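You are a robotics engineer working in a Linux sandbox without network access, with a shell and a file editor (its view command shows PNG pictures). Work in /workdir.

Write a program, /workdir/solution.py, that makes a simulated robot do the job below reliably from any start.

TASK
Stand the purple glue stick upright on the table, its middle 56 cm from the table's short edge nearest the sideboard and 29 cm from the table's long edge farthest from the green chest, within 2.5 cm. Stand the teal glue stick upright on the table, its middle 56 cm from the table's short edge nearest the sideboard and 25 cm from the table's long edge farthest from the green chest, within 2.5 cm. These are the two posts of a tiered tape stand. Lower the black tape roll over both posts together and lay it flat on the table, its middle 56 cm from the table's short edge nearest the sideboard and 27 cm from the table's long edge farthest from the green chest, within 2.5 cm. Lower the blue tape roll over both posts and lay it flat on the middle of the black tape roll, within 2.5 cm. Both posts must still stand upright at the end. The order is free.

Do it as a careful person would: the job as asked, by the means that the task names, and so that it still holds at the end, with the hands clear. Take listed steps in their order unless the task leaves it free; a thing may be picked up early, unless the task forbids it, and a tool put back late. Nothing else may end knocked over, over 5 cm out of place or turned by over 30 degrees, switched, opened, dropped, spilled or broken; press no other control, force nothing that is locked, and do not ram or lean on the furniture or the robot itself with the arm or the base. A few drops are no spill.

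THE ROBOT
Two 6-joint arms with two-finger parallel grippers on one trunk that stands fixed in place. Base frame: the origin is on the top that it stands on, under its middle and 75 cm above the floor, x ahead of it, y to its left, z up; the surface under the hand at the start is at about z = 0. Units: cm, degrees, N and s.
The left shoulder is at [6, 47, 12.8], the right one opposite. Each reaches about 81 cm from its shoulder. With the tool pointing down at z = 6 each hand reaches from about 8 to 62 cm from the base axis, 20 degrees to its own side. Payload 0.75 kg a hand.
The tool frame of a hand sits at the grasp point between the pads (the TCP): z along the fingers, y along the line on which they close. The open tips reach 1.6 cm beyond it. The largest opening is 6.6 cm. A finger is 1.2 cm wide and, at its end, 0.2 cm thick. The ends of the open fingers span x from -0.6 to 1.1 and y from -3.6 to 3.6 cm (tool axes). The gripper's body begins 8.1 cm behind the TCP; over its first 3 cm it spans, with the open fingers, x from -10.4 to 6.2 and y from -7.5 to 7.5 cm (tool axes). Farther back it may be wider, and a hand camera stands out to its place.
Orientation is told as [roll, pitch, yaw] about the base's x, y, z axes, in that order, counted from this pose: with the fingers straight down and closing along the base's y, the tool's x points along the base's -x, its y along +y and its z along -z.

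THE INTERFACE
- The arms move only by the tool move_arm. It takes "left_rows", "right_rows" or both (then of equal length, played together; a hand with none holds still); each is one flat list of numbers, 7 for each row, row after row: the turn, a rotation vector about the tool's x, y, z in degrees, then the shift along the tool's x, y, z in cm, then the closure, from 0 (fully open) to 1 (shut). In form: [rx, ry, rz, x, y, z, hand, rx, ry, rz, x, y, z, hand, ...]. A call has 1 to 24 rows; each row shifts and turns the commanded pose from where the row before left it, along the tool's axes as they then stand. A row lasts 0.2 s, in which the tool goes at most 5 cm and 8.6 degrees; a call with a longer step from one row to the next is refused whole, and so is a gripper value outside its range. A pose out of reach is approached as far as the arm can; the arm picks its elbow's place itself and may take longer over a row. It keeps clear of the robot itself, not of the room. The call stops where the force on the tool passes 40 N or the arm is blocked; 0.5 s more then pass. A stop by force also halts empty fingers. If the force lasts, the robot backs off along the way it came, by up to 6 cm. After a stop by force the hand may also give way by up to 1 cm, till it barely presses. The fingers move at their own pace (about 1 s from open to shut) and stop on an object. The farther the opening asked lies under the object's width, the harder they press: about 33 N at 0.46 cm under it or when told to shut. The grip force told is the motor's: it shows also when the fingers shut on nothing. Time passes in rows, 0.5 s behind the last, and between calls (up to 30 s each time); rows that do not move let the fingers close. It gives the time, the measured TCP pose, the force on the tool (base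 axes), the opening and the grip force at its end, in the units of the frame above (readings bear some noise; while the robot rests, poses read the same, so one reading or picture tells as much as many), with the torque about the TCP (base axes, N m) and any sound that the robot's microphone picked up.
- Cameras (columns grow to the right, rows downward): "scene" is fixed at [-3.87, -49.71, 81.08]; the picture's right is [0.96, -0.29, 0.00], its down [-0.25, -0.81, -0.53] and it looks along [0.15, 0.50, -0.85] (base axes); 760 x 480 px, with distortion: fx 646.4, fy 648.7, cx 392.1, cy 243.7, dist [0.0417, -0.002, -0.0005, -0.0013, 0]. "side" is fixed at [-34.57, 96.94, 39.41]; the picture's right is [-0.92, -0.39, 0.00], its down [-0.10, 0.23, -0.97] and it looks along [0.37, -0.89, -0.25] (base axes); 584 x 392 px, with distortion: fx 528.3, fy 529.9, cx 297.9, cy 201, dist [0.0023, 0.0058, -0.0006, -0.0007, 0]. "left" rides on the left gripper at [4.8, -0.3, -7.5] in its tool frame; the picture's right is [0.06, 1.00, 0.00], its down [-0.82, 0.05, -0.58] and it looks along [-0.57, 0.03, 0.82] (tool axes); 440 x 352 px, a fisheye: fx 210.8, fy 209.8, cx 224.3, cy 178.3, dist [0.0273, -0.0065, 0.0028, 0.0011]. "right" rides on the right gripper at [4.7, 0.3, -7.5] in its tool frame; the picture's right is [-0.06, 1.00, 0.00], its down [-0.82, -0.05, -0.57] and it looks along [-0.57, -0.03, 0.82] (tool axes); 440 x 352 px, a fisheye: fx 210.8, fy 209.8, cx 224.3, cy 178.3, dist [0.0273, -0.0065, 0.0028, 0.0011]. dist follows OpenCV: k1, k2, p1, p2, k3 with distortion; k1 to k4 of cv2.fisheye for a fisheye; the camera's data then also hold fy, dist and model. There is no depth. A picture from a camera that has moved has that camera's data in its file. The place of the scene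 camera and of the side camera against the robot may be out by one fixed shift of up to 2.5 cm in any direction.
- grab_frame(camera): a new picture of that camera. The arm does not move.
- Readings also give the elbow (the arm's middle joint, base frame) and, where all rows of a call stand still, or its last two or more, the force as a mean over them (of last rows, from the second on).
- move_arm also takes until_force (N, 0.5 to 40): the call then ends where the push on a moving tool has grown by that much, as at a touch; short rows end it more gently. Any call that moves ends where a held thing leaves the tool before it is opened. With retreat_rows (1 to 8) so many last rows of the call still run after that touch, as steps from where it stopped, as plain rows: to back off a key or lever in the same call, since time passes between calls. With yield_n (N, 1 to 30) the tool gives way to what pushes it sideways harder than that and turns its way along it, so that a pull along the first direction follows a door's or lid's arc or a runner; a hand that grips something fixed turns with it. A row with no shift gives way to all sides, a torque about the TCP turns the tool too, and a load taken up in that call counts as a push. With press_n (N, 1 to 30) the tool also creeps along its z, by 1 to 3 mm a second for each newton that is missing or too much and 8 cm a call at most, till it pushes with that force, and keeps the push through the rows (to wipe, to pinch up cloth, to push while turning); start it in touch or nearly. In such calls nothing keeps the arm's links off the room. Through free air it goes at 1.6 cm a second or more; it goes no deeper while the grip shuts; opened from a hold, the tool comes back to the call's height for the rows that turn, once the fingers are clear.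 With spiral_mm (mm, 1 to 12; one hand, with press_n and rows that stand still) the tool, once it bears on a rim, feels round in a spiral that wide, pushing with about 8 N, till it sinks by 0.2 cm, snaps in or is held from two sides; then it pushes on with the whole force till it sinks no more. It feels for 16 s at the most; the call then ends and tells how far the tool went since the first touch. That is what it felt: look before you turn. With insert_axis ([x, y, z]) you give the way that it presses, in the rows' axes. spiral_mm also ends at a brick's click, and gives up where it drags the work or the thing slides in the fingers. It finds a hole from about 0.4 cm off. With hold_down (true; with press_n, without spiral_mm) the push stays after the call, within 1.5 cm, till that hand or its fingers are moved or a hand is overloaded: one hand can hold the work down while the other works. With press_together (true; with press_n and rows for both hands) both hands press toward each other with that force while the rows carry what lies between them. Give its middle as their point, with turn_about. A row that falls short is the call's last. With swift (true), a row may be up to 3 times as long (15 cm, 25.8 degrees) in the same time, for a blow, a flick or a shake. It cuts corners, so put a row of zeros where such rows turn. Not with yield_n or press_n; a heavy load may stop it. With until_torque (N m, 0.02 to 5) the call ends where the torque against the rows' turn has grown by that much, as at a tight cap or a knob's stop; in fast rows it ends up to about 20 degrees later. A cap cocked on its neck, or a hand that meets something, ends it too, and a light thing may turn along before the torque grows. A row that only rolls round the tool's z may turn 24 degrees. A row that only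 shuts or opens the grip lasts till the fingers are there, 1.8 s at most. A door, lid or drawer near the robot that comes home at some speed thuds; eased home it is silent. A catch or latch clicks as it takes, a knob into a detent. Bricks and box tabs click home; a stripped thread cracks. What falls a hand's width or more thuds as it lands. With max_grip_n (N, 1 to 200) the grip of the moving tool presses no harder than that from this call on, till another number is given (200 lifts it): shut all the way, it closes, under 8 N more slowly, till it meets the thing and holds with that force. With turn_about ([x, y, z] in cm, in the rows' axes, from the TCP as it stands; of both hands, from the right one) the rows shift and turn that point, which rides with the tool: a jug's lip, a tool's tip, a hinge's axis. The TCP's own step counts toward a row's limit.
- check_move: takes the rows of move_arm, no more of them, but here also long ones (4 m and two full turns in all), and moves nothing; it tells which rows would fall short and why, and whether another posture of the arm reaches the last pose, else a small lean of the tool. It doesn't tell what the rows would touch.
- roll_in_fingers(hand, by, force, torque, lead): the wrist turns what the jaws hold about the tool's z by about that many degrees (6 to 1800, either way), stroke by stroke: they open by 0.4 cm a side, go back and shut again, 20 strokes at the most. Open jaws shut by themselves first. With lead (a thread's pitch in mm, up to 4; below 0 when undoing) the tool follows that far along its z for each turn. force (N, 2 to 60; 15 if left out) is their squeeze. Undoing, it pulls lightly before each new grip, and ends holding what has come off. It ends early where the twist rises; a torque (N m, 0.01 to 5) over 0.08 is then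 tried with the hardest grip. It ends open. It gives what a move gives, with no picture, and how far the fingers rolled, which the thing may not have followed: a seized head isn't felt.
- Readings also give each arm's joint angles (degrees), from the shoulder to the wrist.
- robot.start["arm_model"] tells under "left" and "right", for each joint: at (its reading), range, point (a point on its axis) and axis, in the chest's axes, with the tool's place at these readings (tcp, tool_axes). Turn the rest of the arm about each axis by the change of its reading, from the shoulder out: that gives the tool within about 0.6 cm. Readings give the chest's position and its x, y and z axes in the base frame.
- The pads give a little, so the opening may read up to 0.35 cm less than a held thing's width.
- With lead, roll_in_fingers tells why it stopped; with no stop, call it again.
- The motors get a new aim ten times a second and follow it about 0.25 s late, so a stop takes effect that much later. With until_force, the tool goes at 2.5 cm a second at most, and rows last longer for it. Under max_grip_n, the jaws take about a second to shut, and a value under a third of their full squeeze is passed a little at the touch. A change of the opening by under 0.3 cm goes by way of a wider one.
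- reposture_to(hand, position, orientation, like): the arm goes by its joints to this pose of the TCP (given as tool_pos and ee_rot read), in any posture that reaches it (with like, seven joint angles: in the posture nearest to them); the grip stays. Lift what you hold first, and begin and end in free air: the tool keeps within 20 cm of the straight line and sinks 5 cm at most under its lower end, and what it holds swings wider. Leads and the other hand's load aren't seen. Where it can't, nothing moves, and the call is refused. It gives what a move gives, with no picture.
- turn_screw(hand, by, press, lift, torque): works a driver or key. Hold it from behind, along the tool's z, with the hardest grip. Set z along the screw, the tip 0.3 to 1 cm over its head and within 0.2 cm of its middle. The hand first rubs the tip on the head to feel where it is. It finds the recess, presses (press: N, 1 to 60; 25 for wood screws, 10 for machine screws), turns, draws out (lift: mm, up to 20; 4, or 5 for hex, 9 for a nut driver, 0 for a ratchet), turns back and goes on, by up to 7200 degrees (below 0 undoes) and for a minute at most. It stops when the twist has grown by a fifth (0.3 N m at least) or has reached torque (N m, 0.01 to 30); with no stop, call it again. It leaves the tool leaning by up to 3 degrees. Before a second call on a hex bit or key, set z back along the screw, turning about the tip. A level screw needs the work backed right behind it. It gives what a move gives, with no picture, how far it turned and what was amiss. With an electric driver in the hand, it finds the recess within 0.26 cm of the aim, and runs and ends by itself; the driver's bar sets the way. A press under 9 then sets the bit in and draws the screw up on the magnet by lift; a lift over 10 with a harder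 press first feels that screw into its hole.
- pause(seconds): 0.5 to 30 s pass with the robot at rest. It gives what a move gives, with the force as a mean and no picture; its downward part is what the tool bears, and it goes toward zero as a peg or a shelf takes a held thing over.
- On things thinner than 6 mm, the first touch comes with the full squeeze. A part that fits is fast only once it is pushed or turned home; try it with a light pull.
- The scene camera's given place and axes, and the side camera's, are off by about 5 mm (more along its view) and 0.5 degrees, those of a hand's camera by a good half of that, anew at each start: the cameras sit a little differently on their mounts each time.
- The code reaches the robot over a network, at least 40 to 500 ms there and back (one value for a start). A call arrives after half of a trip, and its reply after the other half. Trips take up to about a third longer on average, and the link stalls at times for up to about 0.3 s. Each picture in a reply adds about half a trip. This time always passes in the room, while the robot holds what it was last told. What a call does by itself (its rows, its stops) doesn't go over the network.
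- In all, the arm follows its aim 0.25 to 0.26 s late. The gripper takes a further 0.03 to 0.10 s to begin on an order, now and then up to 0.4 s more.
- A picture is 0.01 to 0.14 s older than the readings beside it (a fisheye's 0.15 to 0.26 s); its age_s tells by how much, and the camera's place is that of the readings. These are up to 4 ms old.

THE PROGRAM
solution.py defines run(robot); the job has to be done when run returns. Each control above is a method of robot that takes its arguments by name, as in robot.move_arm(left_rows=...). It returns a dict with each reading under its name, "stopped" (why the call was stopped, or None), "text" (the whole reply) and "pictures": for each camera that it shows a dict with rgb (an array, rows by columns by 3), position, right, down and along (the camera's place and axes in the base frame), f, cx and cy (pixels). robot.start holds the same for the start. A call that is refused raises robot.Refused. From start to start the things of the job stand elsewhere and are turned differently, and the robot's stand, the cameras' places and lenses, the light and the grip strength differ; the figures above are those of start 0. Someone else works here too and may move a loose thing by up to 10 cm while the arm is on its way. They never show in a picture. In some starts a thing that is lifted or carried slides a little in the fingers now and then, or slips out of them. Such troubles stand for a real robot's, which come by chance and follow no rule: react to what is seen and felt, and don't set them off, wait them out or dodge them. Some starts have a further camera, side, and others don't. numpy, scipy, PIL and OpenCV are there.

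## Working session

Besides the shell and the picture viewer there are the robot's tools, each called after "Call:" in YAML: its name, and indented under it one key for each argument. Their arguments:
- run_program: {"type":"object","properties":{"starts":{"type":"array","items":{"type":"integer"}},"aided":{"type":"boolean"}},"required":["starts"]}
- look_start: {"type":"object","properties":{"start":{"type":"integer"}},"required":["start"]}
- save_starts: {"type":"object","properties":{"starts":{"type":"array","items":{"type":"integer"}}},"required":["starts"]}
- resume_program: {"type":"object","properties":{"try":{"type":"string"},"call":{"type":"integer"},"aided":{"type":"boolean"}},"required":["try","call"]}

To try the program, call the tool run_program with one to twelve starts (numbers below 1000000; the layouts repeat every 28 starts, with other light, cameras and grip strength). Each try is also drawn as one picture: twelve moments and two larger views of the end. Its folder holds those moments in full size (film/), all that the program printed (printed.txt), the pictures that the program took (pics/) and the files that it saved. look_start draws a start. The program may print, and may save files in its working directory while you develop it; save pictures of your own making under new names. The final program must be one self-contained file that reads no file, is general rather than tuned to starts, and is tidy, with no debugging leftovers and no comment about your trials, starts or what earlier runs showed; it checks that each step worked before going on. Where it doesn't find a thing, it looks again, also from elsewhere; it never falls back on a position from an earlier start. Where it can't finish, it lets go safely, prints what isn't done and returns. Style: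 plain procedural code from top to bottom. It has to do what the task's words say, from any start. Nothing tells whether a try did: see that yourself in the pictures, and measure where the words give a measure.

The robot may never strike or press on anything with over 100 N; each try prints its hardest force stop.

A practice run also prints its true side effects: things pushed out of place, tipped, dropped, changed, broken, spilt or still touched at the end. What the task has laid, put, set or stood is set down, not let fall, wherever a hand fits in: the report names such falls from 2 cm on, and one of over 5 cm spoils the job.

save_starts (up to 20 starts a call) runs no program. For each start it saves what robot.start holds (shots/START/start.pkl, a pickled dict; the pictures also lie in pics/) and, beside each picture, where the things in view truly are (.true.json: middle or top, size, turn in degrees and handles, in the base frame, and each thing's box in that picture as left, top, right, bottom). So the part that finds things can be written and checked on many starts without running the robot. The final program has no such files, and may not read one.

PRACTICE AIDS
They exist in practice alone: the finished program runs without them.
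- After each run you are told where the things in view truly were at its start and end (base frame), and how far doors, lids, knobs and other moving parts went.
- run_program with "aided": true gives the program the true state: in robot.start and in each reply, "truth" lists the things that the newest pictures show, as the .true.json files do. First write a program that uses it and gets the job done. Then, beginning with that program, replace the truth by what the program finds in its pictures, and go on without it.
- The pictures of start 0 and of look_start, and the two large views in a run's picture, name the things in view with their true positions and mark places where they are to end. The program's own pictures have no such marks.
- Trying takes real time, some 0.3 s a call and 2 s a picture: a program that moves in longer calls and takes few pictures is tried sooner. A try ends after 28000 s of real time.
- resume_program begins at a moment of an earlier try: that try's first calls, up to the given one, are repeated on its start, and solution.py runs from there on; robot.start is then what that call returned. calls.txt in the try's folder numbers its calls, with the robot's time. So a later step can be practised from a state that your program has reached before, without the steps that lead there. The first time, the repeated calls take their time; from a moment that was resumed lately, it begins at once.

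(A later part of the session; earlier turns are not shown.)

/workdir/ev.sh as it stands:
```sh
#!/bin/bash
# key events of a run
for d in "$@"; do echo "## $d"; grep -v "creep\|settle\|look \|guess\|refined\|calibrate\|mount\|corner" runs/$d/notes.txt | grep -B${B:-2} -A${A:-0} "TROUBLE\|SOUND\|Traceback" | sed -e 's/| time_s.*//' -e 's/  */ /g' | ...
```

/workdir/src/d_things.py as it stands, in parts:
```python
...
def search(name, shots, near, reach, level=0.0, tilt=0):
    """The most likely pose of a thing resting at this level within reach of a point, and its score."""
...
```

```bash
cd /workdir && ls runs/011_start12 runs/011_start11 | head -40; B=6 A=2 ./ev.sh 011_start11 | cut -c1-200 | head -90; grep "plan \|TOPPLE\|====" runs/011_start1[012]/notes.txt | cut -c1-220
```

```text
runs/011_start11:
calls.txt
film
film.png
log.pkl
notes.txt
pics
printed.txt
solution.py

runs/011_start12:
calls.txt
film
film.png
log.pkl
notes.txt
pics
printed.txt
solution.py
## 011_start11
[146 t=252.8] truth ('g', 28.6, -6.3, 17.6, 1)
[146 t=252.8] held purple [-6.53 -0.11 2.6 ] [ 0.96 0.01 -0.29] world [28.53 -6.48 12.63] [-0. 0. 1.] q 0.86 opening 2.35
[156 t=262.6] truth ('g', 28.4, -6.3, 5.9, 2)
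[156 t=262.6] held purple [-6.51 -0.09 2.51] [ 0.96 0.02 -0.29] world [28.21 -6.48 1.08] [ 0. -0. 1.] q 0.91 opening 2.35
[158 t=263.9] STOPPED stopped in row 1 (right hand): the force on the tool passed its limit at 40 N (the readings are from after the stop); the commanded pose is now the measured one 
[165 t=279.5] travel [-0.06 0.01 -0.05 -0.03 -0.14 0.71] length 8.15 stretch 0.
[183 t=298.9] TROUBLE stopped in row 1 (right hand): the force on the tool passed its limit at 40 N (the readings are from after the stop)
[184 t=298.9] truth ('g', 23.8, -7.0, 1.3, 90)
[185 t=303.0] travel [ 0.13 -0.06 -0.1 0.89 0.39 -0.27] length 44.27 stretch 0.
--
[234 t=384.8] truth ('g', 28.4, -5.9, 18.0, 1)
[234 t=384.8] held purple [-6.57 -0.12 2.7 ] [ 0.96 0.02 -0.28] world [28.29 -5.96 13.08] [ 0. -0.02 1. ] q 0.81 opening 2.37
[244 t=394.9] truth ('g', 28.4, -6.4, 6.0, 2)
[244 t=394.9] held purple [-6.51 -0.11 2.71] [ 0.96 0.02 -0.29] world [28.32 -6.62 1.14] [-0.01 0.01 1. ] q 0.89 opening 2.37
[246 t=396.1] STOPPED stopped in row 2 (right hand): the force on the tool passed its limit at 40 N (the readings are from after the stop); the commanded pose is now the measured one 
[253 t=411.5] travel [-0.11 -0.14 -0.05 -0.61 0.28 0.23] length 7.62 stretch 0.
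[271 t=431.0] TROUBLE stopped in row 2 (right hand): the force on the tool passed its limit at 40 N (the readings are from after the stop)
[272 t=431.0] truth ('g', 23.8, -7.0, 1.2, 90)
[273 t=434.9] travel [-0.4 -0.01 -0.32 0.7 0.15 -0.06] length 44.09 stretch 0.
--
[320 t=514.4] truth ('g', 28.3, -6.0, 17.6, 1)
[320 t=514.4] held purple [-6.7 -0.06 2.61] [ 0.96 0.02 -0.27] world [28.04 -6.22 12.67] [ 0.01 -0.01 1. ] q 0.86 opening 2.37
[330 t=524.0] truth ('g', 28.7, -6.2, 6.1, 1)
[330 t=524.0] held purple [-6.61 -0.08 2.6 ] [ 0.96 0.01 -0.28] world [28.6 -6.43 1.27] [-0.02 -0. 1. ] q 0.93 opening 2.37
[333 t=526.4] STOPPED stopped in row 2 (right hand): the force on the tool passed its limit at 40 N (the readings are from after the stop); the commanded pose is now the measured one 
[341 t=542.9] travel [ 0.01 0.13 0.2 0.51 -0.09 0.24] length 7.86 stretch 0.
[360 t=562.0] TROUBLE stopped in row 2 (right hand): the force on the tool passed its limit at 40 N (the readings are from after the stop)
[362 t=565.9] travel [-0.07 0.1 -0.23 0.99 0.31 0.07] length 43.92 stretch 0.
[365 t=568.0] survey 4
--
[411 t=649.2] truth ('g', 28.6, -6.0, 17.7, 1)
[411 t=649.2] held purple [-6.76 -0.11 2.54] [ 0.96 0.01 -0.27] world [28.37 -6.24 12.73] [ 0. -0. 1.] q 0.89 opening 2.32
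[421 t=658.9] truth ('g', 28.6, -6.3, 6.0, 1)
[421 t=658.9] held purple [-6.72 -0.11 2.59] [ 0.96 0.02 -0.28] world [28.39 -6.42 1.09] [-0.01 -0.01 1. ] q 0.89 opening 2.32
[423 t=660.1] STOPPED stopped in row 1 (right hand): the force on the tool passed its limit at 40 N (the readings are from after the stop); the commanded pose is now the measured one 
[431 t=676.4] travel [-0.12 -0.04 0.12 0.27 -0.3 0.12] length 7.99 stretch 0.
[450 t=696.2] TROUBLE stopped in row 1 (right hand): the force on the tool passed its limit at 40 N (the readings are from after the stop)
[451 t=696.2] truth ('g', 24.4, -7.0, 1.3, 90)
[452 t=700.2] travel [-0.23 -0.13 -0.1 0.76 0.33 -0.04] length 43.81 stretch 0.
--
[501 t=784.1] truth ('g', 28.3, -6.2, 17.7, 1)
[501 t=784.1] held purple [-6.69 -0.06 2.54] [ 0.96 0.01 -0.27] world [28.2 -6.38 12.83] [ 0. -0. 1.] q 0.82 opening 2.34
[511 t=793.9] truth ('g', 28.5, -6.2, 5.9, 1)
[511 t=793.9] held purple [-6.81 -0.03 2.57] [ 0.96 0.01 -0.28] world [28.38 -6.4 1.1 ] [-0. -0. 1.] q 0.89 opening 2.34
[514 t=796.1] STOPPED stopped in row 1 (right hand): the force on the tool passed its limit at 43 N (the readings are from after the stop); the commanded pose is now the measured one 
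[522 t=812.8] travel [ 0.03 0.12 0.26 0.63 -0.08 0.51] length 7.73 stretch 0.
[541 t=832.9] TROUBLE stopped in row 1 (right hand): the force on the tool passed its limit at 43 N (the readings are from after the stop)
[542 t=832.9] truth ('g', 24.3, -6.7, 1.3, 90)
[543 t=836.9] travel [-0.28 -0.15 -0.4 0.91 0.16 0.02] length 43.82 stretch 0.
--
[590 t=916.5] truth ('g', 28.5, -5.8, 17.7, 1)
[590 t=916.5] held purple [-6.58 -0.11 2.59] [ 0.96 0.01 -0.28] world [28.43 -5.99 12.84] [-0.01 -0.01 1. ] q 0.79 opening 2.36
[600 t=926.2] truth ('g', 28.7, -6.4, 6.0, 1)
[600 t=926.2] held purple [-6.56 -0.08 2.59] [ 0.96 0.01 -0.29] world [28.55 -6.58 1.21] [-0.01 -0.01 1. ] q 0.89 opening 2.36
[602 t=927.5] STOPPED stopped in row 1 (right hand): the force on the tool passed its limit at 40 N (the readings are from after the stop); the commanded pose is now the measured one 
[609 t=943.4] travel [ 0.4 -0.3 -0.09 -0.44 -0.33 -0.32] length 7.6 stretch 0.
[627 t=962.5] TROUBLE stopped in row 1 (right hand): the force on the tool passed its limit at 40 N (the readings are from after the stop)
[628 t=962.5] truth ('g', 24.3, -6.8, 1.3, 90)
[629 t=966.6] travel [-0.11 -0.39 -0.39 0.4 0.15 -0.17] length 43.95 stretch 0.
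--
[844 t=1236.1] confirm purple [18.47 -6.78 0. ] moved 0.08 q 0.96
[845 t=1237.8] travel [-0.01 0.25 -0.41 -0.61 -0.02 -0.23] length 3.15 stretch 0.75
[846 t=1237.8] truth ('d', 14.3, -4.9, 13.6, 3)
[846 t=1237.8] held black [ 0.09 -4.52 6.03] [-0.02 -0.03 -1. ] world [14.36 -5.01 11.36] [0.02 0.04 1. ] q 0.88 opening 1.72
[846 t=1237.8] confirm teal [15.31 -6.67 0. ] moved 0.1 q 0.79
[852 t=1242.9] STOPPED stopped in row 1 (right hand): the held thing left the tool; the commanded pose is now the measured one 
[852 t=1243.8] TROUBLE stopped in row 1 (right hand): the held thing left the tool
[853 t=1243.8] truth ('g', 18.0, -6.2, 4.9, 0) ('g', 15.5, -6.2, 4.9, 0) ('d', 16.7, -4.1, 2.4, 0)
[854 t=1248.5] travel [-0.25 0.13 -0.35 1.29 0.17 0.02] length 53.9 stretch 0.
runs/011_start10/notes.txt:[33 t=54.8] plan purple right cost 0. grip [31.06 -9.93  7.9 ] [-0. -0.  0.] end [31.06 -9.93  7.9 ] [-0.  0.  0.]
runs/011_start10/notes.txt:[53 t=110.5] TOPPLE purple [ 22.88 -17.2    0.8 ] 79.72 -1
runs/011_start10/notes.txt:[64 t=129.7] plan teal right cost 0. grip [23.33 -6.54  7.9 ] [-0. -0.  0.] end [23.33 -6.54  7.9 ] [ 0.  0. -0.]
runs/011_start10/notes.txt:[84 t=156.7] TOPPLE teal [ 18.3  -21.26   0.8 ] 64.32 -1
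runs/011_start10/notes.txt:[122 t=226.6] ==== step purple [18.3  -6.73  0.  ]
runs/011_start10/notes.txt:[122 t=226.6] plan purple right cost 11.14 grip [ 21.82 -24.06   2.22] [ 20.86 -24.95  77.84] end [ 23.46 -14.18   7.33] [-71.5   26.17 123.84]
runs/011_start10/notes.txt:[162 t=288.1] ==== step purple [18.3  -6.73  0.  ]
runs/011_start10/notes.txt:[162 t=288.1] plan purple right cost 0. grip [ 24.43 -15.01   7.9 ] [ 0. -0.  0.] end [18.5  -6.73  7.9 ] [0. 0. 0.]
runs/011_start10/notes.txt:[202 t=341.0] ==== step teal [15.36 -6.68  0.  ]
runs/011_start10/notes.txt:[202 t=341.0] plan teal right cost 5.88 grip [ 15.08 -28.4    2.27] [  8.54 -13.34  64.89] end [ 18.82 -21.53   7.07] [ 16.17  73.76 -21.07]
runs/011_start10/notes.txt:[244 t=394.4] ==== step teal [15.36 -6.68  0.  ]
runs/011_start10/notes.txt:[244 t=394.4] plan teal right cost 0. grip [ 18.25 -20.8    7.9 ] [0. 0. 0.] end [15.56 -6.68  7.9 ] [0. 0. 0.]
runs/011_start10/notes.txt:[284 t=444.1] ==== step black [16.86 -5.54  0.  ]
runs/011_start10/notes.txt:[284 t=444.1] plan black right cost 0. grip [  4.43 -18.73   4.4 ] [-0.  0.  0.] end [17.06 -0.77  4.4 ] [0. 0. 0.]
runs/011_start10/notes.txt:[332 t=500.1] ==== step blue [16.87 -5.54  4.8 ]
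runs/011_start10/notes.txt:[332 t=500.1] plan blue left cost 0.05 grip [11.74 20.62  2.1 ] [-0.  0.  0.] end [17.07 -0.84  6.9 ] [-0.  0.  0.]
runs/011_start10/notes.txt:[373 t=577.4] ==== step blue [16.8  -5.53  4.8 ]
runs/011_start10/notes.txt:[373 t=577.4] plan blue left cost 0.05 grip [ 6.88 17.84  2.1 ] [0. 0. 0.] end [17.   -0.83  6.9 ] [0. 0. 0.]
runs/011_start11/notes.txt:[33 t=49.3] plan purple right cost 0. grip [ 28.57 -10.64   7.9 ] [-0. -0.  0.] end [ 28.57 -10.64   7.9 ] [0. 0. 0.]
runs/011_start11/notes.txt:[53 t=102.3] TOPPLE purple [25.88 -2.15  0.8 ] 63.55 -1
runs/011_start11/notes.txt:[64 t=119.5] plan teal left cost 0. grip [13.97  5.94  7.9 ] [-0.  0.  0.] end [13.97  5.94  7.9 ] [0. 0. 0.]
runs/011_start11/notes.txt:[84 t=146.1] TOPPLE teal [15.82  7.33  0.8 ] 88.76 1
runs/011_start11/notes.txt:[122 t=214.2] ==== step purple [18.53 -6.65  0.  ]
runs/011_start11/notes.txt:[122 t=214.2] plan purple right cost 2.4 grip [22.84 -9.04  2.27] [  8.49 -13.36  64.51] end [27.57 -6.98  7.07] [  91.17   28.66 -118.81]
runs/011_start11/notes.txt:[210 t=346.9] ==== step purple [18.53 -6.65  0.  ]
runs/011_start11/notes.txt:[210 t=346.9] plan purple right cost 2.42 grip [23.02 -9.03  2.27] [  8.66 -13.29  65.74] end [27.58 -7.    7.07] [  90.47   29.51 -117.9 ]
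runs/011_start11/notes.txt:[297 t=477.7] ==== step purple [18.53 -6.65  0.  ]
runs/011_start11/notes.txt:[297 t=477.7] plan purple right cost 2.43 grip [23.04 -9.02  2.27] [  8.78 -13.24  66.66] end [27.59 -7.01  7.07] [  89.94   30.15 -117.22]
runs/011_start11/notes.txt:[387 t=609.9] ==== step purple [18.53 -6.65  0.  ]
runs/011_start11/notes.txt:[387 t=609.9] plan purple right cost 2.44 grip [23.04 -9.07  2.27] [  8.93 -13.18  67.87] end [27.6  -7.03  7.07] [  89.25   30.97 -116.31]
runs/011_start11/notes.txt:[477 t=744.2] ==== step purple [18.53 -6.65  0.  ]
runs/011_start11/notes.txt:[477 t=744.2] plan purple right cost 2.45 grip [23.68 -9.09  2.27] [  9.08 -13.12  68.96] end [27.61 -7.05  7.07] [  88.62   31.71 -115.5 ]
runs/011_start11/notes.txt:[567 t=880.4] ==== step purple [18.53 -6.65  0.  ]
runs/011_start11/notes.txt:[567 t=880.4] plan purple right cost 2.47 grip [23.68 -8.83  2.27] [  9.24 -13.05  70.21] end [27.63 -7.06  7.07] [  87.91   32.54 -114.56]
runs/011_start11/notes.txt:[654 t=1009.5] ==== step purple [18.53 -6.65  0.  ]
runs/011_start11/notes.txt:[654 t=1009.5] plan purple right cost 2.47 grip [23.64 -8.87  2.27] [  9.31 -13.02  70.74] end [27.63 -7.07  7.07] [  87.6    32.9  -114.16]
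runs/011_start11/notes.txt:[697 t=1065.5] ==== step purple [18.53 -6.65  0.  ]
runs/011_start11/notes.txt:[697 t=1065.5] plan purple right cost 0. grip [28.67 -6.53  7.9 ] [ 0. -0.  0.] end [18.73 -6.65  7.9 ] [ 0. -0.  0.]
runs/011_start11/notes.txt:[736 t=1109.7] ==== step teal [15.42 -6.72  0.  ]
runs/011_start11/notes.txt:[736 t=1109.7] plan teal left cost 2.04 grip [15.9  15.28  2.22] [-23.49 -23.52 -87.68] end [12.57  4.1   7.33] [-0.04 60.    0.07]
runs/011_start11/notes.txt:[779 t=1163.9] ==== step teal [15.42 -6.72  0.  ]
runs/011_start11/notes.txt:[779 t=1163.9] plan teal right cost 0.53 grip [11.92  4.12  7.9 ] [-0.  0.  0.] end [15.62 -6.72  7.9 ] [0. 0. 0.]
runs/011_start11/notes.txt:[820 t=1210.7] ==== step black [16.88 -5.51  0.  ]
runs/011_start11/notes.txt:[820 t=1210.7] plan black right cost 0. grip [ 13.76 -25.38   4.4 ] [-0.  0.  0.] end [17.08 -0.73  4.4 ] [0. 0. 0.]
runs/011_start11/notes.txt:[879 t=1293.4] ==== step blue [16.78 -4.98  4.8 ]
runs/011_start11/notes.txt:[879 t=1293.4] plan blue left cost 0.18 grip [ 4.26 25.67  2.1 ] [  0.   0. -15.] end [16.98 -0.28  6.9 ] [0. 0. 0.]
runs/011_start12/notes.txt:[33 t=45.3] plan purple right cost 0. grip [ 29.07 -12.72   7.9 ] [-0. -0.  0.] end [ 29.07 -12.72   7.9 ] [0. 0. 0.]
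runs/011_start12/notes.txt:[52 t=95.5] TOPPLE purple [ 14.99 -18.4    0.8 ] -66.83 1
runs/011_start12/notes.txt:[63 t=112.2] plan teal right cost 0. grip [23.25 -5.38  7.9 ] [-0. -0.  0.] end [23.25 -5.38  7.9 ] [ 0.  0. -0.]
runs/011_start12/notes.txt:[82 t=132.8] TOPPLE teal [ 25.98 -20.22   0.8 ] -74.39 -1
runs/011_start12/notes.txt:[120 t=194.9] ==== step purple [18.57 -6.51  0.  ]
runs/011_start12/notes.txt:[120 t=194.9] plan purple right cost 5.77 grip [ 19.28 -26.27   1.82] [ 24.81  40.23 -59.89] end [ 17.65 -22.69   7.85] [-24.81 -40.23 -59.89]
runs/011_start12/notes.txt:[159 t=248.3] ==== step purple [18.57 -6.51  0.  ]
runs/011_start12/notes.txt:[159 t=248.3] plan purple right cost 0. grip [ 18.03 -23.04   7.9 ] [-0.  0.  0.] end [18.77 -6.51  7.9 ] [-0.  0.  0.]
runs/011_start12/notes.txt:[198 t=287.0] ==== step teal [15.47 -6.45  0.  ]
runs/011_start12/notes.txt:[198 t=287.0] plan teal right cost 15.8 grip [ 23.32 -12.8    2.22] [-18.43 -26.09 -68.79] end [ 21.92 -19.95   7.33] [ 52.05  43.3  -90.15]
runs/011_start12/notes.txt:[237 t=348.9] ==== step teal [15.54 -6.45  0.  ]
runs/011_start12/notes.txt:[237 t=348.9] plan teal right cost 16.02 grip [ 23.33 -12.8    2.22] [-18.43 -26.09 -68.78] end [ 21.92 -19.95   7.33] [ 52.04  43.3  -90.14]
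runs/011_start12/notes.txt:[275 t=420.0] ==== step teal [15.5  -6.51  0.  ]
runs/011_start12/notes.txt:[275 t=420.0] plan teal right cost 16.52 grip [ 23.34 -12.8    2.22] [-18.46 -26.07 -68.9 ] end [ 21.92 -19.95   7.33] [ 52.11  43.25 -90.25]
runs/011_start12/notes.txt:[314 t=490.4] ==== step teal [15.49 -6.48  0.  ]
runs/011_start12/notes.txt:[314 t=490.4] plan teal right cost 17.16 grip [ 23.33 -12.79   2.22] [-18.47 -26.07 -68.93] end [ 21.92 -19.95   7.33] [ 52.12  43.24 -90.28]
runs/011_start12/notes.txt:[353 t=559.0] ==== step teal [15.51 -6.49  0.  ]
runs/011_start12/notes.txt:[353 t=559.0] plan teal right cost 16.54 grip [ 23.34 -12.79   2.22] [-18.46 -26.07 -68.89] end [ 21.92 -19.95   7.33] [ 52.1   43.26 -90.24]
runs/011_start12/notes.txt:[391 t=629.8] ==== step teal [15.47 -6.49  0.  ]
runs/011_start12/notes.txt:[391 t=629.8] plan teal right cost 16.97 grip [ 23.33 -12.8    2.22] [-18.43 -26.08 -68.79] end [ 21.92 -19.95   7.33] [ 52.05  43.29 -90.15]
runs/011_start12/notes.txt:[430 t=699.8] ==== step teal [15.46 -6.51  0.  ]
runs/011_start12/notes.txt:[430 t=699.8] plan teal right cost 16.57 grip [ 23.33 -12.79   2.22] [-18.48 -26.06 -68.96] end [ 21.92 -19.95   7.33] [ 52.14  43.23 -90.3 ]
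runs/011_start12/notes.txt:[469 t=772.6] ==== step teal [15.51 -6.47  0.  ]
runs/011_start12/notes.txt:[469 t=772.6] plan teal right cost 16.35 grip [ 23.34 -12.8    2.22] [-18.48 -26.07 -68.95] end [ 21.92 -19.95   7.33] [ 52.13  43.24 -90.3 ]
runs/011_start12/notes.txt:[508 t=847.6] ==== step teal [15.58 -6.49  0.  ]
runs/011_start12/notes.txt:[508 t=847.6] plan teal right cost 16.58 grip [ 23.34 -12.8    2.22] [-18.48 -26.07 -68.95] end [ 21.92 -19.95   7.33] [ 52.13  43.24 -90.3 ]
runs/011_start12/notes.txt:[547 t=916.2] ==== step teal [15.52 -6.49  0.  ]
runs/011_start12/notes.txt:[547 t=916.2] plan teal right cost 17.24 grip [ 23.33 -12.79   2.22] [-18.44 -26.08 -68.84] end [ 21.92 -19.95   7.33] [ 52.07  43.28 -90.19]
```

View /workdir/runs/011_start12/film.png

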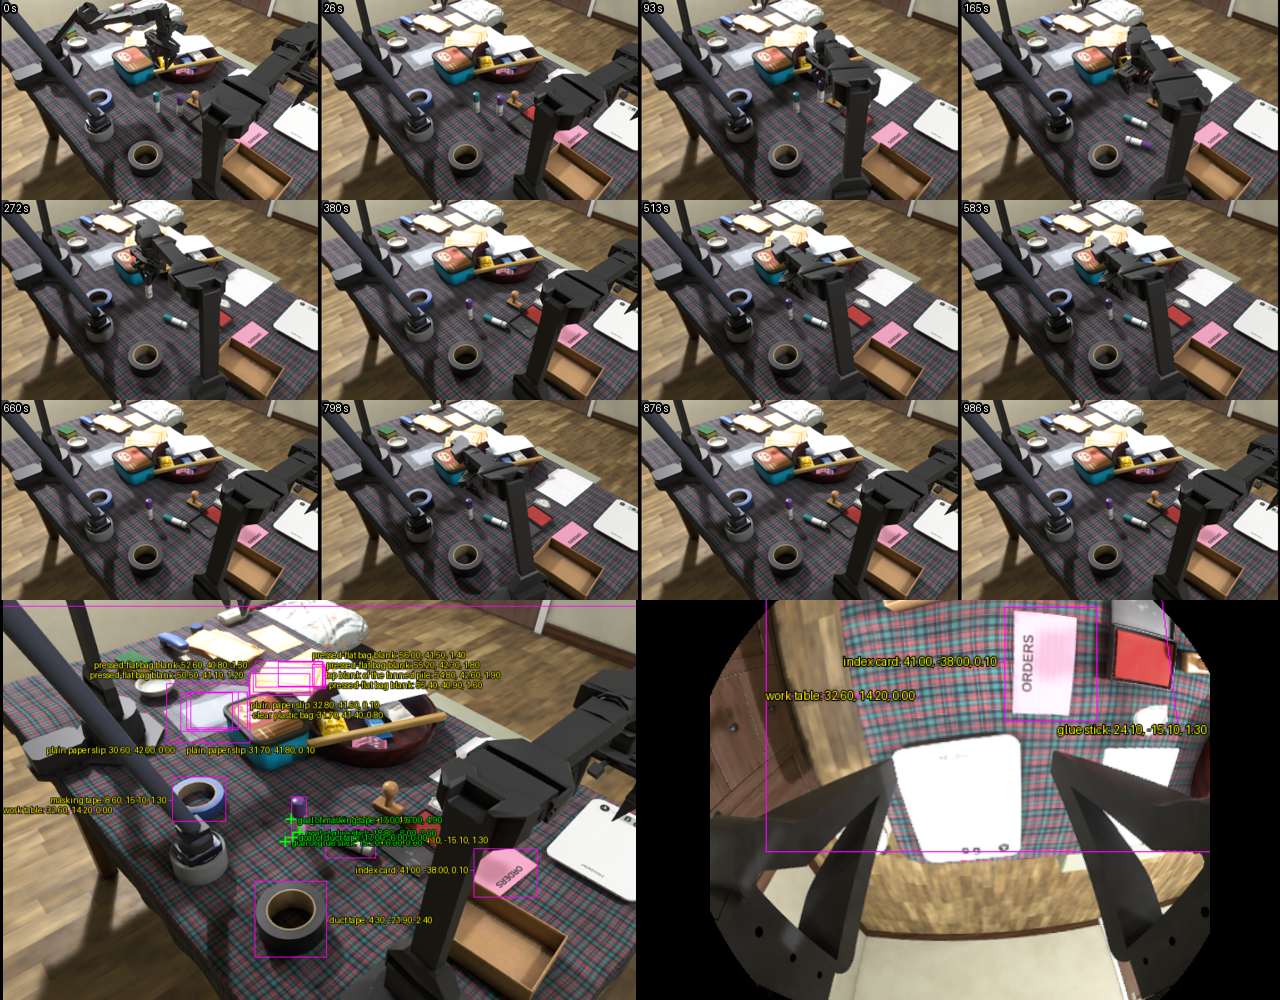

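```bash
cd /workdir && awk -F'[][ ]' '$2>=146 && $2<=166' runs/011_start11/notes.txt | cut -c1-330; echo; awk -F'[][ ]' '$2>=842 && $2<=853' runs/011_start11/notes.txt | cut -c1-250; cat runs/011_start11/printed.txt | tail -12
```

```text
[146 t=252.8]     truth ('g', 28.6, -6.3, 17.6, 1)
[146 t=252.8] look 35 right 13 drift [ 0.03 -0.03 -0.    0.15 -0.14 -0.26] at [28.01 -6.83 19.63]
[146 t=252.8] held purple [-6.53 -0.11  2.6 ] [ 0.96  0.01 -0.29] world [28.53 -6.48 12.63] [-0.  0.  1.] q 0.86 opening 2.35
[147 t=254.1]   settle [-0.09  0.08  0.32  0.39  0.05  0.14]
[148 t=255.2]   creep 17.5 [ 0.03  0.   -0.12 -0.1  -0.15  0.36] [0.8, 1.5, 6.2]
[149 t=256.2]   creep 16.17 [ 0.15 -0.13 -0.02 -0.11 -0.   -0.5 ] [1.9, 1.0, 6.7]
[150 t=257.3]   creep 14.84 [-0.06 -0.02  0.1   0.09  0.26 -0.18] [1.3, 0.4, 5.1]
[151 t=258.4]   creep 13.51 [-0.1   0.02  0.06  0.08  0.02  0.1 ] [1.4, 1.3, 6.1]
[152 t=259.4]   creep 12.19 [ 0.01  0.01  0.02 -0.04 -0.01  0.08] [0.9, 1.8, 5.2]
[153 t=260.5]   creep 10.86 [ 0.06 -0.09 -0.02 -0.06 -0.08 -0.15] [1.1, 1.8, 5.6]
[154 t=261.6]   creep 9.53 [ 0.07 -0.04 -0.11 -0.08 -0.13 -0.19] [1.5, 2.2, 6.5]
[155 t=262.6]   creep 8.2 [-0.1  -0.04 -0.16  0.15  0.32  0.21] [-0.1, 2.7, 6.9]
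[156 t=262.6]     truth ('g', 28.4, -6.3, 5.9, 2)
[156 t=262.6] look 36 right 0 drift [ 0.03 -0.03 -0.    0.15 -0.14 -0.26] at [27.79 -6.81  8.04]
[156 t=262.6] held purple [-6.51 -0.09  2.51] [ 0.96  0.02 -0.29] world [28.21 -6.48  1.08] [ 0. -0.  1.] q 0.91 opening 2.35
[157 t=263.9]   creep 7.33 [-0.09 -0.05  0.2  -0.1   0.12  0.24] [-1.9, -3.0, 13.3]
[158 t=263.9] STOPPED stopped in row 1 (right hand): the force on the tool passed its limit at 40 N (the readings are from after the stop); the commanded pose is now the measured one | time_s: 265.1; left_tool_pos: [43.96, 47.62, 21.18]; left_ee_rot: [0.1, 2.5, 1.2]; left_force: [-4.7, 0.0, -3.6]; left_torque: [0.02, -0.41, 0.03
[159 t=266.4]   creep 10.21 [ 0.06 -0.21 -0.69 -0.56  0.29 -0.34] [-0.8, -0.3, -12.2]
[160 t=267.8]   creep 12.64 [-0.05 -0.05  0.09  0.17  0.   -0.19] [-0.1, 0.0, -10.8]
[161 t=269.1]   creep 15.08 [ 0.04  0.12 -0.03  0.14  0.18  0.07] [-1.4, 0.9, -10.4]
[162 t=270.4]   creep 17.52 [ 0.03 -0.09 -0.16 -0.03 -0.01 -0.02] [-0.2, 0.8, -9.6]
[163 t=271.6]   creep 19.96 [-0.07  0.07  0.21 -0.04  0.04 -0.11] [0.6, 2.1, -10.6]
[165 t=279.5]   travel [-0.06  0.01 -0.05 -0.03 -0.14  0.71] length 8.15 stretch 0.
[166 t=280.6]   creep 12.94 [ 0.11 -0.08  0.26  0.17  0.17 -0.41] [0.0, 1.3, 5.7]

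[843 t=1236.1]   travel [-0.04  0.07 -0.13 -0.23 -0.3  -0.07] length 25.13 stretch 1.
[844 t=1236.1]     truth ('d', 17.5, -5.5, 13.5, 4)
[844 t=1236.1] look 175 right 102 drift [-0.1  -0.18 -0.02  0.17 -0.18 -0.06] at [17.54 -0.79 16.93]
[844 t=1236.1] held black [-0.04 -4.22  5.77] [ 0.   -0.06 -1.  ] world [17.59 -5.47 11.53] [-0.    0.03  1.  ] q 0.83 opening 1.72
[844 t=1236.1] confirm purple [18.47 -6.78  0.  ] moved 0.08 q 0.96
[845 t=1237.8]   travel [-0.01  0.25 -0.41 -0.61 -0.02 -0.23] length 3.15 stretch 0.75
[846 t=1237.8]     truth ('d', 14.3, -4.9, 13.6, 3)
[846 t=1237.8] look 176 right 119 drift [-0.02 -0.06 -0.06  0.03 -0.09 -0.06] at [14.49 -0.08 17.07]
[846 t=1237.8] held black [ 0.09 -4.52  6.03] [-0.02 -0.03 -1.  ] world [14.36 -5.01 11.36] [0.02 0.04 1.  ] q 0.88 opening 1.72
[846 t=1237.8] confirm teal [15.31 -6.67  0.  ] moved 0.1 q 0.79
[847 t=1239.3]   settle [ 0.    0.24 -0.14 -0.35  0.17  0.12]
[848 t=1240.1]   creep 16.55 [ 0.12 -0.22 -0.04  0.08 -0.1   0.18] [5.0, 22.2, 1.4]
[849 t=1241.0]   creep 15.84 [ 0.09 -0.15 -0.1   0.26 -0.08 -0.15] [0.4, 5.9, 3.7]
[850 t=1241.9]   creep 15.12 [ 0.03 -0.13  0.36  0.15  0.11 -0.26] [0.0, -1.2, 1.9]
[851 t=1242.9]   creep 14.41 [-0.03 -0.1   0.1   0.15  0.11 -0.1 ] [1.5, 4.5, 6.1]
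[852 t=1242.9] STOPPED stopped in row 1 (right hand): the held thing left the tool; the commanded pose is now the measured one | time_s: 1243.8; left_tool_pos: [42.63, 47.19, 22.02]; left_ee_rot: [-0.3, 2.0, 0.1]; left_force: [-0.2, -0.5, -0.2]; left
[852 t=1243.8] TROUBLE stopped in row 1 (right hand): the held thing left the tool
[853 t=1243.8]     truth ('g', 18.0, -6.2, 4.9, 0) ('g', 15.5, -6.2, 4.9, 0) ('d', 16.7, -4.1, 2.4, 0)
Looking again: stopped in row 1 (right hand): the force on the tool passed its limit at 40 N (the readings are from after the stop)
Looking again: stopped in row 2 (right hand): the force on the tool passed its limit at 40 N (the readings are from after the stop)
Looking again: stopped in row 2 (right hand): the force on the tool passed its limit at 40 N (the readings are from after the stop)
Looking again: stopped in row 1 (right hand): the force on the tool passed its limit at 40 N (the readings are from after the stop)
Looking again: stopped in row 1 (right hand): the force on the tool passed its limit at 43 N (the readings are from after the stop)
Looking again: stopped in row 1 (right hand): the force on the tool passed its limit at 40 N (the readings are from after the stop)
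Looking again: stopped in row 1 (right hand): the held thing left the tool
The tape stand is built.
```

View /workdir/runs/011_start11/film.png

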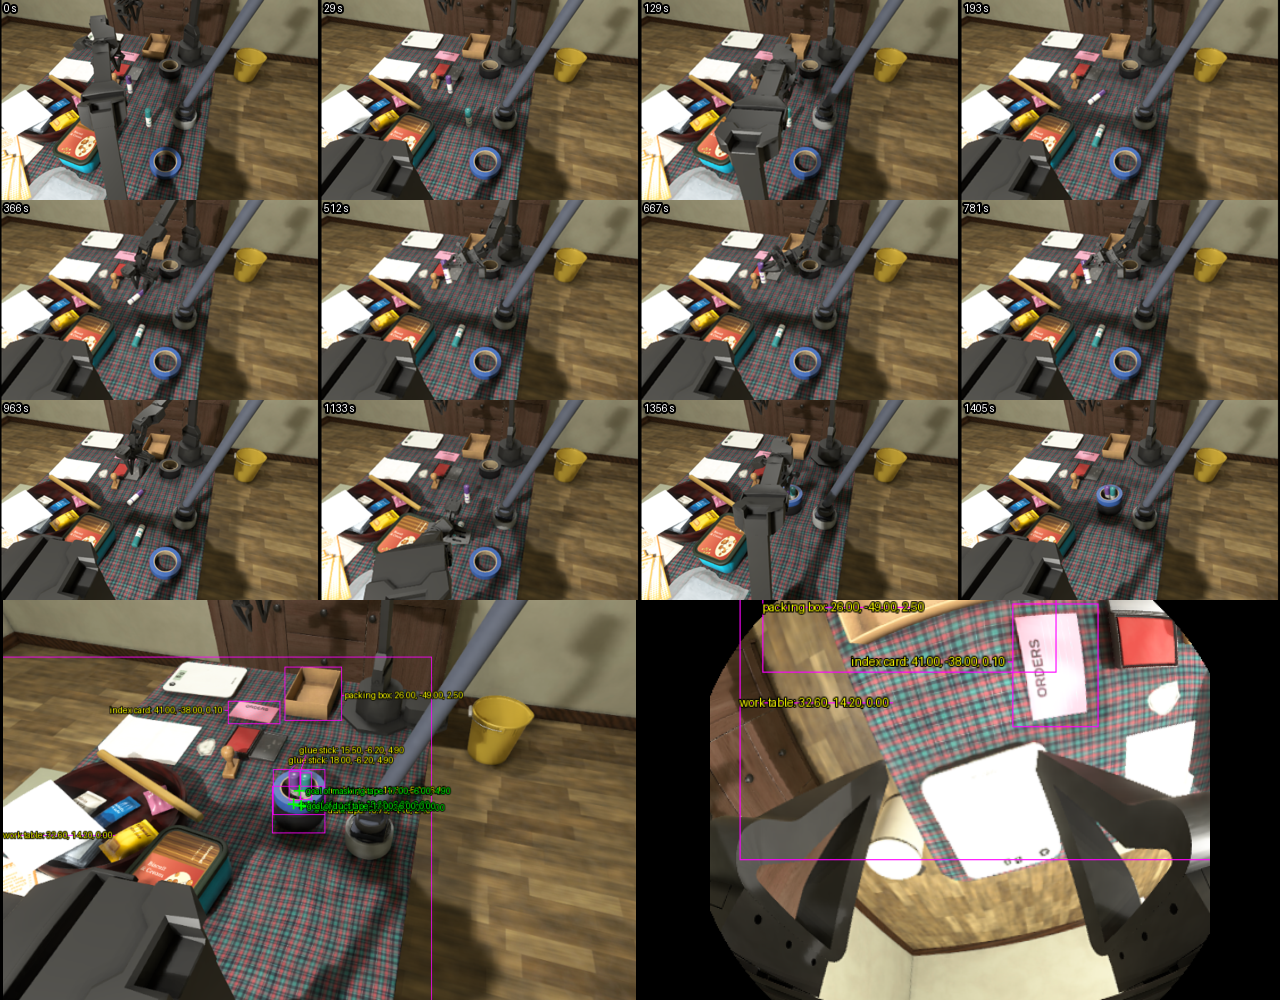

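```bash
cd /workdir; awk -F'[][ ]' '$2>=820 && $2<=845' runs/011_start11/notes.txt | cut -c1-200
```

```text
[820 t=1210.7]     truth ('g', 15.2, -6.5, 4.9, 0)
[820 t=1210.7] look 169 right 129 drift [-0.04 -0.03 -0.09 -0.05 -0.06 -0.09] at [15.58 -6.67 13.48]
[820 t=1210.7] confirm teal [15.24 -6.6   0.  ] moved 0.06 q 0.72
[820 t=1210.7] ==== step black [16.88 -5.51  0.  ]
[820 t=1210.7] plan black right cost 0. grip [ 13.76 -25.38   4.4 ] [-0.  0.  0.] end [17.08 -0.73  4.4 ] [0. 0. 0.]
[822 t=1214.4]   travel [-0.25  0.22  0.36  0.74 -0.04 -0.04] length 18.82 stretch 0.
[824 t=1215.3] look 170 right 63 drift [ 0.09  0.01  0.13 -0.07  0.57 -0.14] at [ 13.78 -25.56  12.82]
[824 t=1215.3] confirm black [ 13.57 -30.2    0.  ] moved 0.04 q 0.97
[825 t=1216.8]   creep 11.59 [ 0.08 -0.   -0.31 -0.17  0.18 -0.32] [1.1, -0.9, 7.2]
[826 t=1217.6]   creep 10.36 [ 0.05 -0.09 -0.05 -0.17  0.07 -0.06] [1.3, -1.3, 5.9]
[827 t=1218.8]   creep 9.13 [-0.01 -0.11 -0.24 -0.26 -0.07  0.28] [1.7, 1.8, 6.0]
[828 t=1219.8]   creep 7.9 [-0.    0.07  0.11  0.03 -0.27 -0.06] [0.2, 0.0, 7.2]
[829 t=1219.8] look 171 right 45 drift [ 0.12 -0.04  0.14 -0.19  0.94 -0.08] at [ 13.8  -25.4    8.02]
[829 t=1219.8] confirm black [ 13.64 -30.22   0.  ] moved 0.07 q 0.95
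[830 t=1221.3]   creep 6.81 [-0.08  0.1   0.04 -0.11  0.17 -0.25] [0.6, 0.7, 5.3]
[831 t=1222.4]   creep 5.61 [-0.16  0.03  0.02 -0.12  0.14  0.1 ] [-1.4, 0.7, 6.6]
[832 t=1223.5]   creep 4.4 [ 0.1   0.01 -0.04  0.11 -0.29  0.05] [0.7, 0.3, 7.2]
[833 t=1223.5] look 172 right 18 drift [ 0.02 -0.04  0.19 -0.58  0.86 -0.22] at [ 13.84 -25.43   4.41]
[833 t=1223.5] confirm black [ 13.58 -30.22   0.  ] moved 0.06 q 0.85
[835 t=1225.1] look 173 right 17 drift [-0.01 -0.05  0.17 -0.55  0.77 -0.22] at [ 13.77 -25.5    4.26]
[835 t=1225.1] held black [ 0.26 -4.72  3.97] [-0.02  0.01 -1.  ] world [ 13.52 -30.24   0.29] [0.02 0.01 1.  ] q 0.86 opening 1.81
[836 t=1226.8]   creep 6.62 [-0.05 -0.26 -0.15 -0.17  0.15  0.19] [0.5, 2.3, -7.9]
[837 t=1228.0]   creep 8.98 [ 0.1   0.12  0.11  0.17 -0.07  0.2 ] [0.6, 2.5, -12.1]
[838 t=1229.3]   creep 11.35 [-0.1   0.1   0.04 -0.15  0.06 -0.21] [1.2, 2.6, -11.8]
[839 t=1230.6]   creep 13.71 [ 0.05 -0.15 -0.13  0.31 -0.08  0.29] [-0.2, 3.8, -11.3]
[840 t=1231.9]   creep 16.08 [ 0.02 -0.04  0.11 -0.22  0.11 -0.41] [2.6, 2.4, -11.0]
[841 t=1231.9]     truth ('d', 13.7, -30.1, 12.3, 1)
[841 t=1231.9] look 174 right 76 drift [-0.03 -0.01  0.01 -0.01 -0.01 -0.12] at [ 13.77 -25.5   16.03]
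[841 t=1231.9] held black [ 0.   -4.    5.43] [ 0.01 -0.08 -1.  ] world [ 13.82 -29.49  10.59] [-0.02 -0.08  1.  ] q 0.67 opening 1.72
[843 t=1236.1]   travel [-0.04  0.07 -0.13 -0.23 -0.3  -0.07] length 25.13 stretch 1.
[844 t=1236.1]     truth ('d', 17.5, -5.5, 13.5, 4)
[844 t=1236.1] look 175 right 102 drift [-0.1  -0.18 -0.02  0.17 -0.18 -0.06] at [17.54 -0.79 16.93]
[844 t=1236.1] held black [-0.04 -4.22  5.77] [ 0.   -0.06 -1.  ] world [17.59 -5.47 11.53] [-0.    0.03  1.  ] q 0.83 opening 1.72
[844 t=1236.1] confirm purple [18.47 -6.78  0.  ] moved 0.08 q 0.96
[845 t=1237.8]   travel [-0.01  0.25 -0.41 -0.61 -0.02 -0.23] length 3.15 stretch 0.75
```

```bash
cd /workdir && for d in runs/00[6-9]_* runs/01[01]_*; do echo "## $d"; grep -h "held black\|held blue\|left the tool\|isn't in the fingers" $d/notes.txt | sed -e 's/world.*opening/op/' -e 's/; the commanded.*//' | cut -c1-120 | awk '{printf "%s\n", $0}' | python3 -c "
import sys,re
out=[]
for l in sys.stdin:
    m=re.search(r't=([\d.]+)\] held (\w+) \[([^\]]*)\]',l)
    if m: out.append(f'{m.group(2)[:3]}{float(m.group(3).split()[2]):.1f}')
    elif 'TROUBLE' in l: out.append('LOST')
print(' '.join(out))"; done
```

```text
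## runs/006_start1

## runs/006_start14

## runs/006_start16

## runs/006_start3

## runs/006_start32

## runs/006_start9

## runs/007_start0
bla4.5 bla4.6 bla4.3 bla4.2 bla4.2 bla4.1 bla3.8 blu2.0 blu4.1
## runs/007_start3
bla4.3 bla4.3 bla4.4 bla4.3 bla4.3 bla4.4 bla4.2 blu2.5 blu2.7 blu2.7 blu2.7 blu2.7 blu2.7 blu2.7
## runs/008_start0
bla4.2 LOST bla4.3 bla4.3 bla5.1 bla5.1 bla5.1 blu2.1 blu2.0 blu2.0 blu2.1 blu2.0 blu1.7 blu1.6 blu1.7 blu1.7 bla3.9 bla3.9 bla3.9 bla3.9 bla4.1 bla4.1 bla4.0 bla4.1 bla4.1 blu2.0 blu2.0 blu2.0 blu2.1 blu2.0
## runs/008_start14
bla4.4 bla4.5 bla4.5 bla4.4 bla4.5 blu1.8 blu1.8 blu1.8 blu2.1 blu2.1 blu2.1 blu2.0 blu2.0 blu2.0 blu2.0 blu2.1
## runs/008_start3
bla4.1 bla4.0 bla4.2 bla4.1 bla4.2 blu1.6 blu1.6 blu1.6 blu1.6 blu1.6 blu1.7 blu1.6 blu1.7 blu1.7 bla4.1 bla4.0 bla4.1 bla4.2 bla4.4 bla4.5 bla4.4 bla4.6 bla4.9 blu1.9 LOST bla4.1 bla4.1 bla4.7 bla4.7 bla4.0 LOST bla4.3 bla4.3 bla4.3 bla4.3 bla4.6 blu1.8 blu2.5 blu3.2 blu3.2 blu3.3
## runs/008_start9
bla4.0 bla4.0 bla3.9 bla4.2 bla4.2 bla4.2 bla4.3 bla4.3 bla4.2 bla3.7 bla3.7 bla3.7 bla4.3 bla4.3 bla4.2 bla4.4 bla4.4 bla4.4 bla4.4 bla4.5 blu2.0 blu1.9 blu1.9 blu2.0 blu1.9
## runs/009_start2
bla3.9 bla3.9 bla3.9 bla3.9 bla3.9 bla3.9 blu1.6 blu1.5 blu1.5 blu1.5 blu1.6 blu1.5
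## runs/009_start4
bla4.0 bla4.0 bla4.0 bla4.0 bla4.0 bla4.0 blu1.8 blu1.8 blu1.8 blu1.8 blu1.9 blu1.8
## runs/009_start5

## runs/009_start6
bla4.1 bla4.1 bla4.1 bla4.1 bla4.1 bla4.1 blu1.8 blu1.8 blu1.8 blu1.9 blu1.9 blu1.8
## runs/009_start7
bla4.4 bla4.4 bla4.4 bla4.4 bla4.5 bla4.5 blu2.1 blu2.1 blu2.1 blu2.1 blu2.2 blu2.2
## runs/009_start8
bla4.1 bla4.0 bla4.5 bla4.4 bla4.1 bla4.0 bla4.1 bla4.1 bla3.9 bla4.1 blu2.1 blu2.0 blu2.1 blu2.1 blu2.1 blu2.2
## runs/010_start22
bla4.3 bla4.3 bla4.2 bla4.2 bla4.3 bla4.4 blu2.0 LOST blu1.9 blu1.9 blu1.9 blu1.9 blu1.9 blu1.9
## runs/010_start27
bla3.8 bla3.8 bla3.8 bla3.8 bla3.9 bla4.4 LOST bla4.0 bla4.0 bla3.9 bla3.9 bla3.9 bla4.0 blu1.8 blu1.8 blu1.8 blu1.8 blu1.8 blu1.8
## runs/010_start5
bla4.0 bla4.0 bla4.0 bla4.0 bla4.0 bla4.0 blu1.7 blu1.7 blu1.7 blu1.7 blu1.8 blu1.7
## runs/010_start8
bla4.2 bla4.3 bla4.7 bla4.7 bla4.7 bla4.7 blu2.0 LOST blu2.0 LOST blu1.9 blu1.9 blu1.9 blu1.9 blu1.9 blu1.9
## runs/011_start10
bla4.2 bla4.2 bla4.2 bla4.3 bla4.3 bla4.2 blu2.1 blu2.1 blu2.2 blu2.2 blu2.2 blu2.3
## runs/011_start11
bla4.0 bla5.4 bla5.8 bla6.0 LOST blu1.9 blu1.9 blu2.0 blu2.0 blu2.0 blu2.1
## runs/011_start12
```

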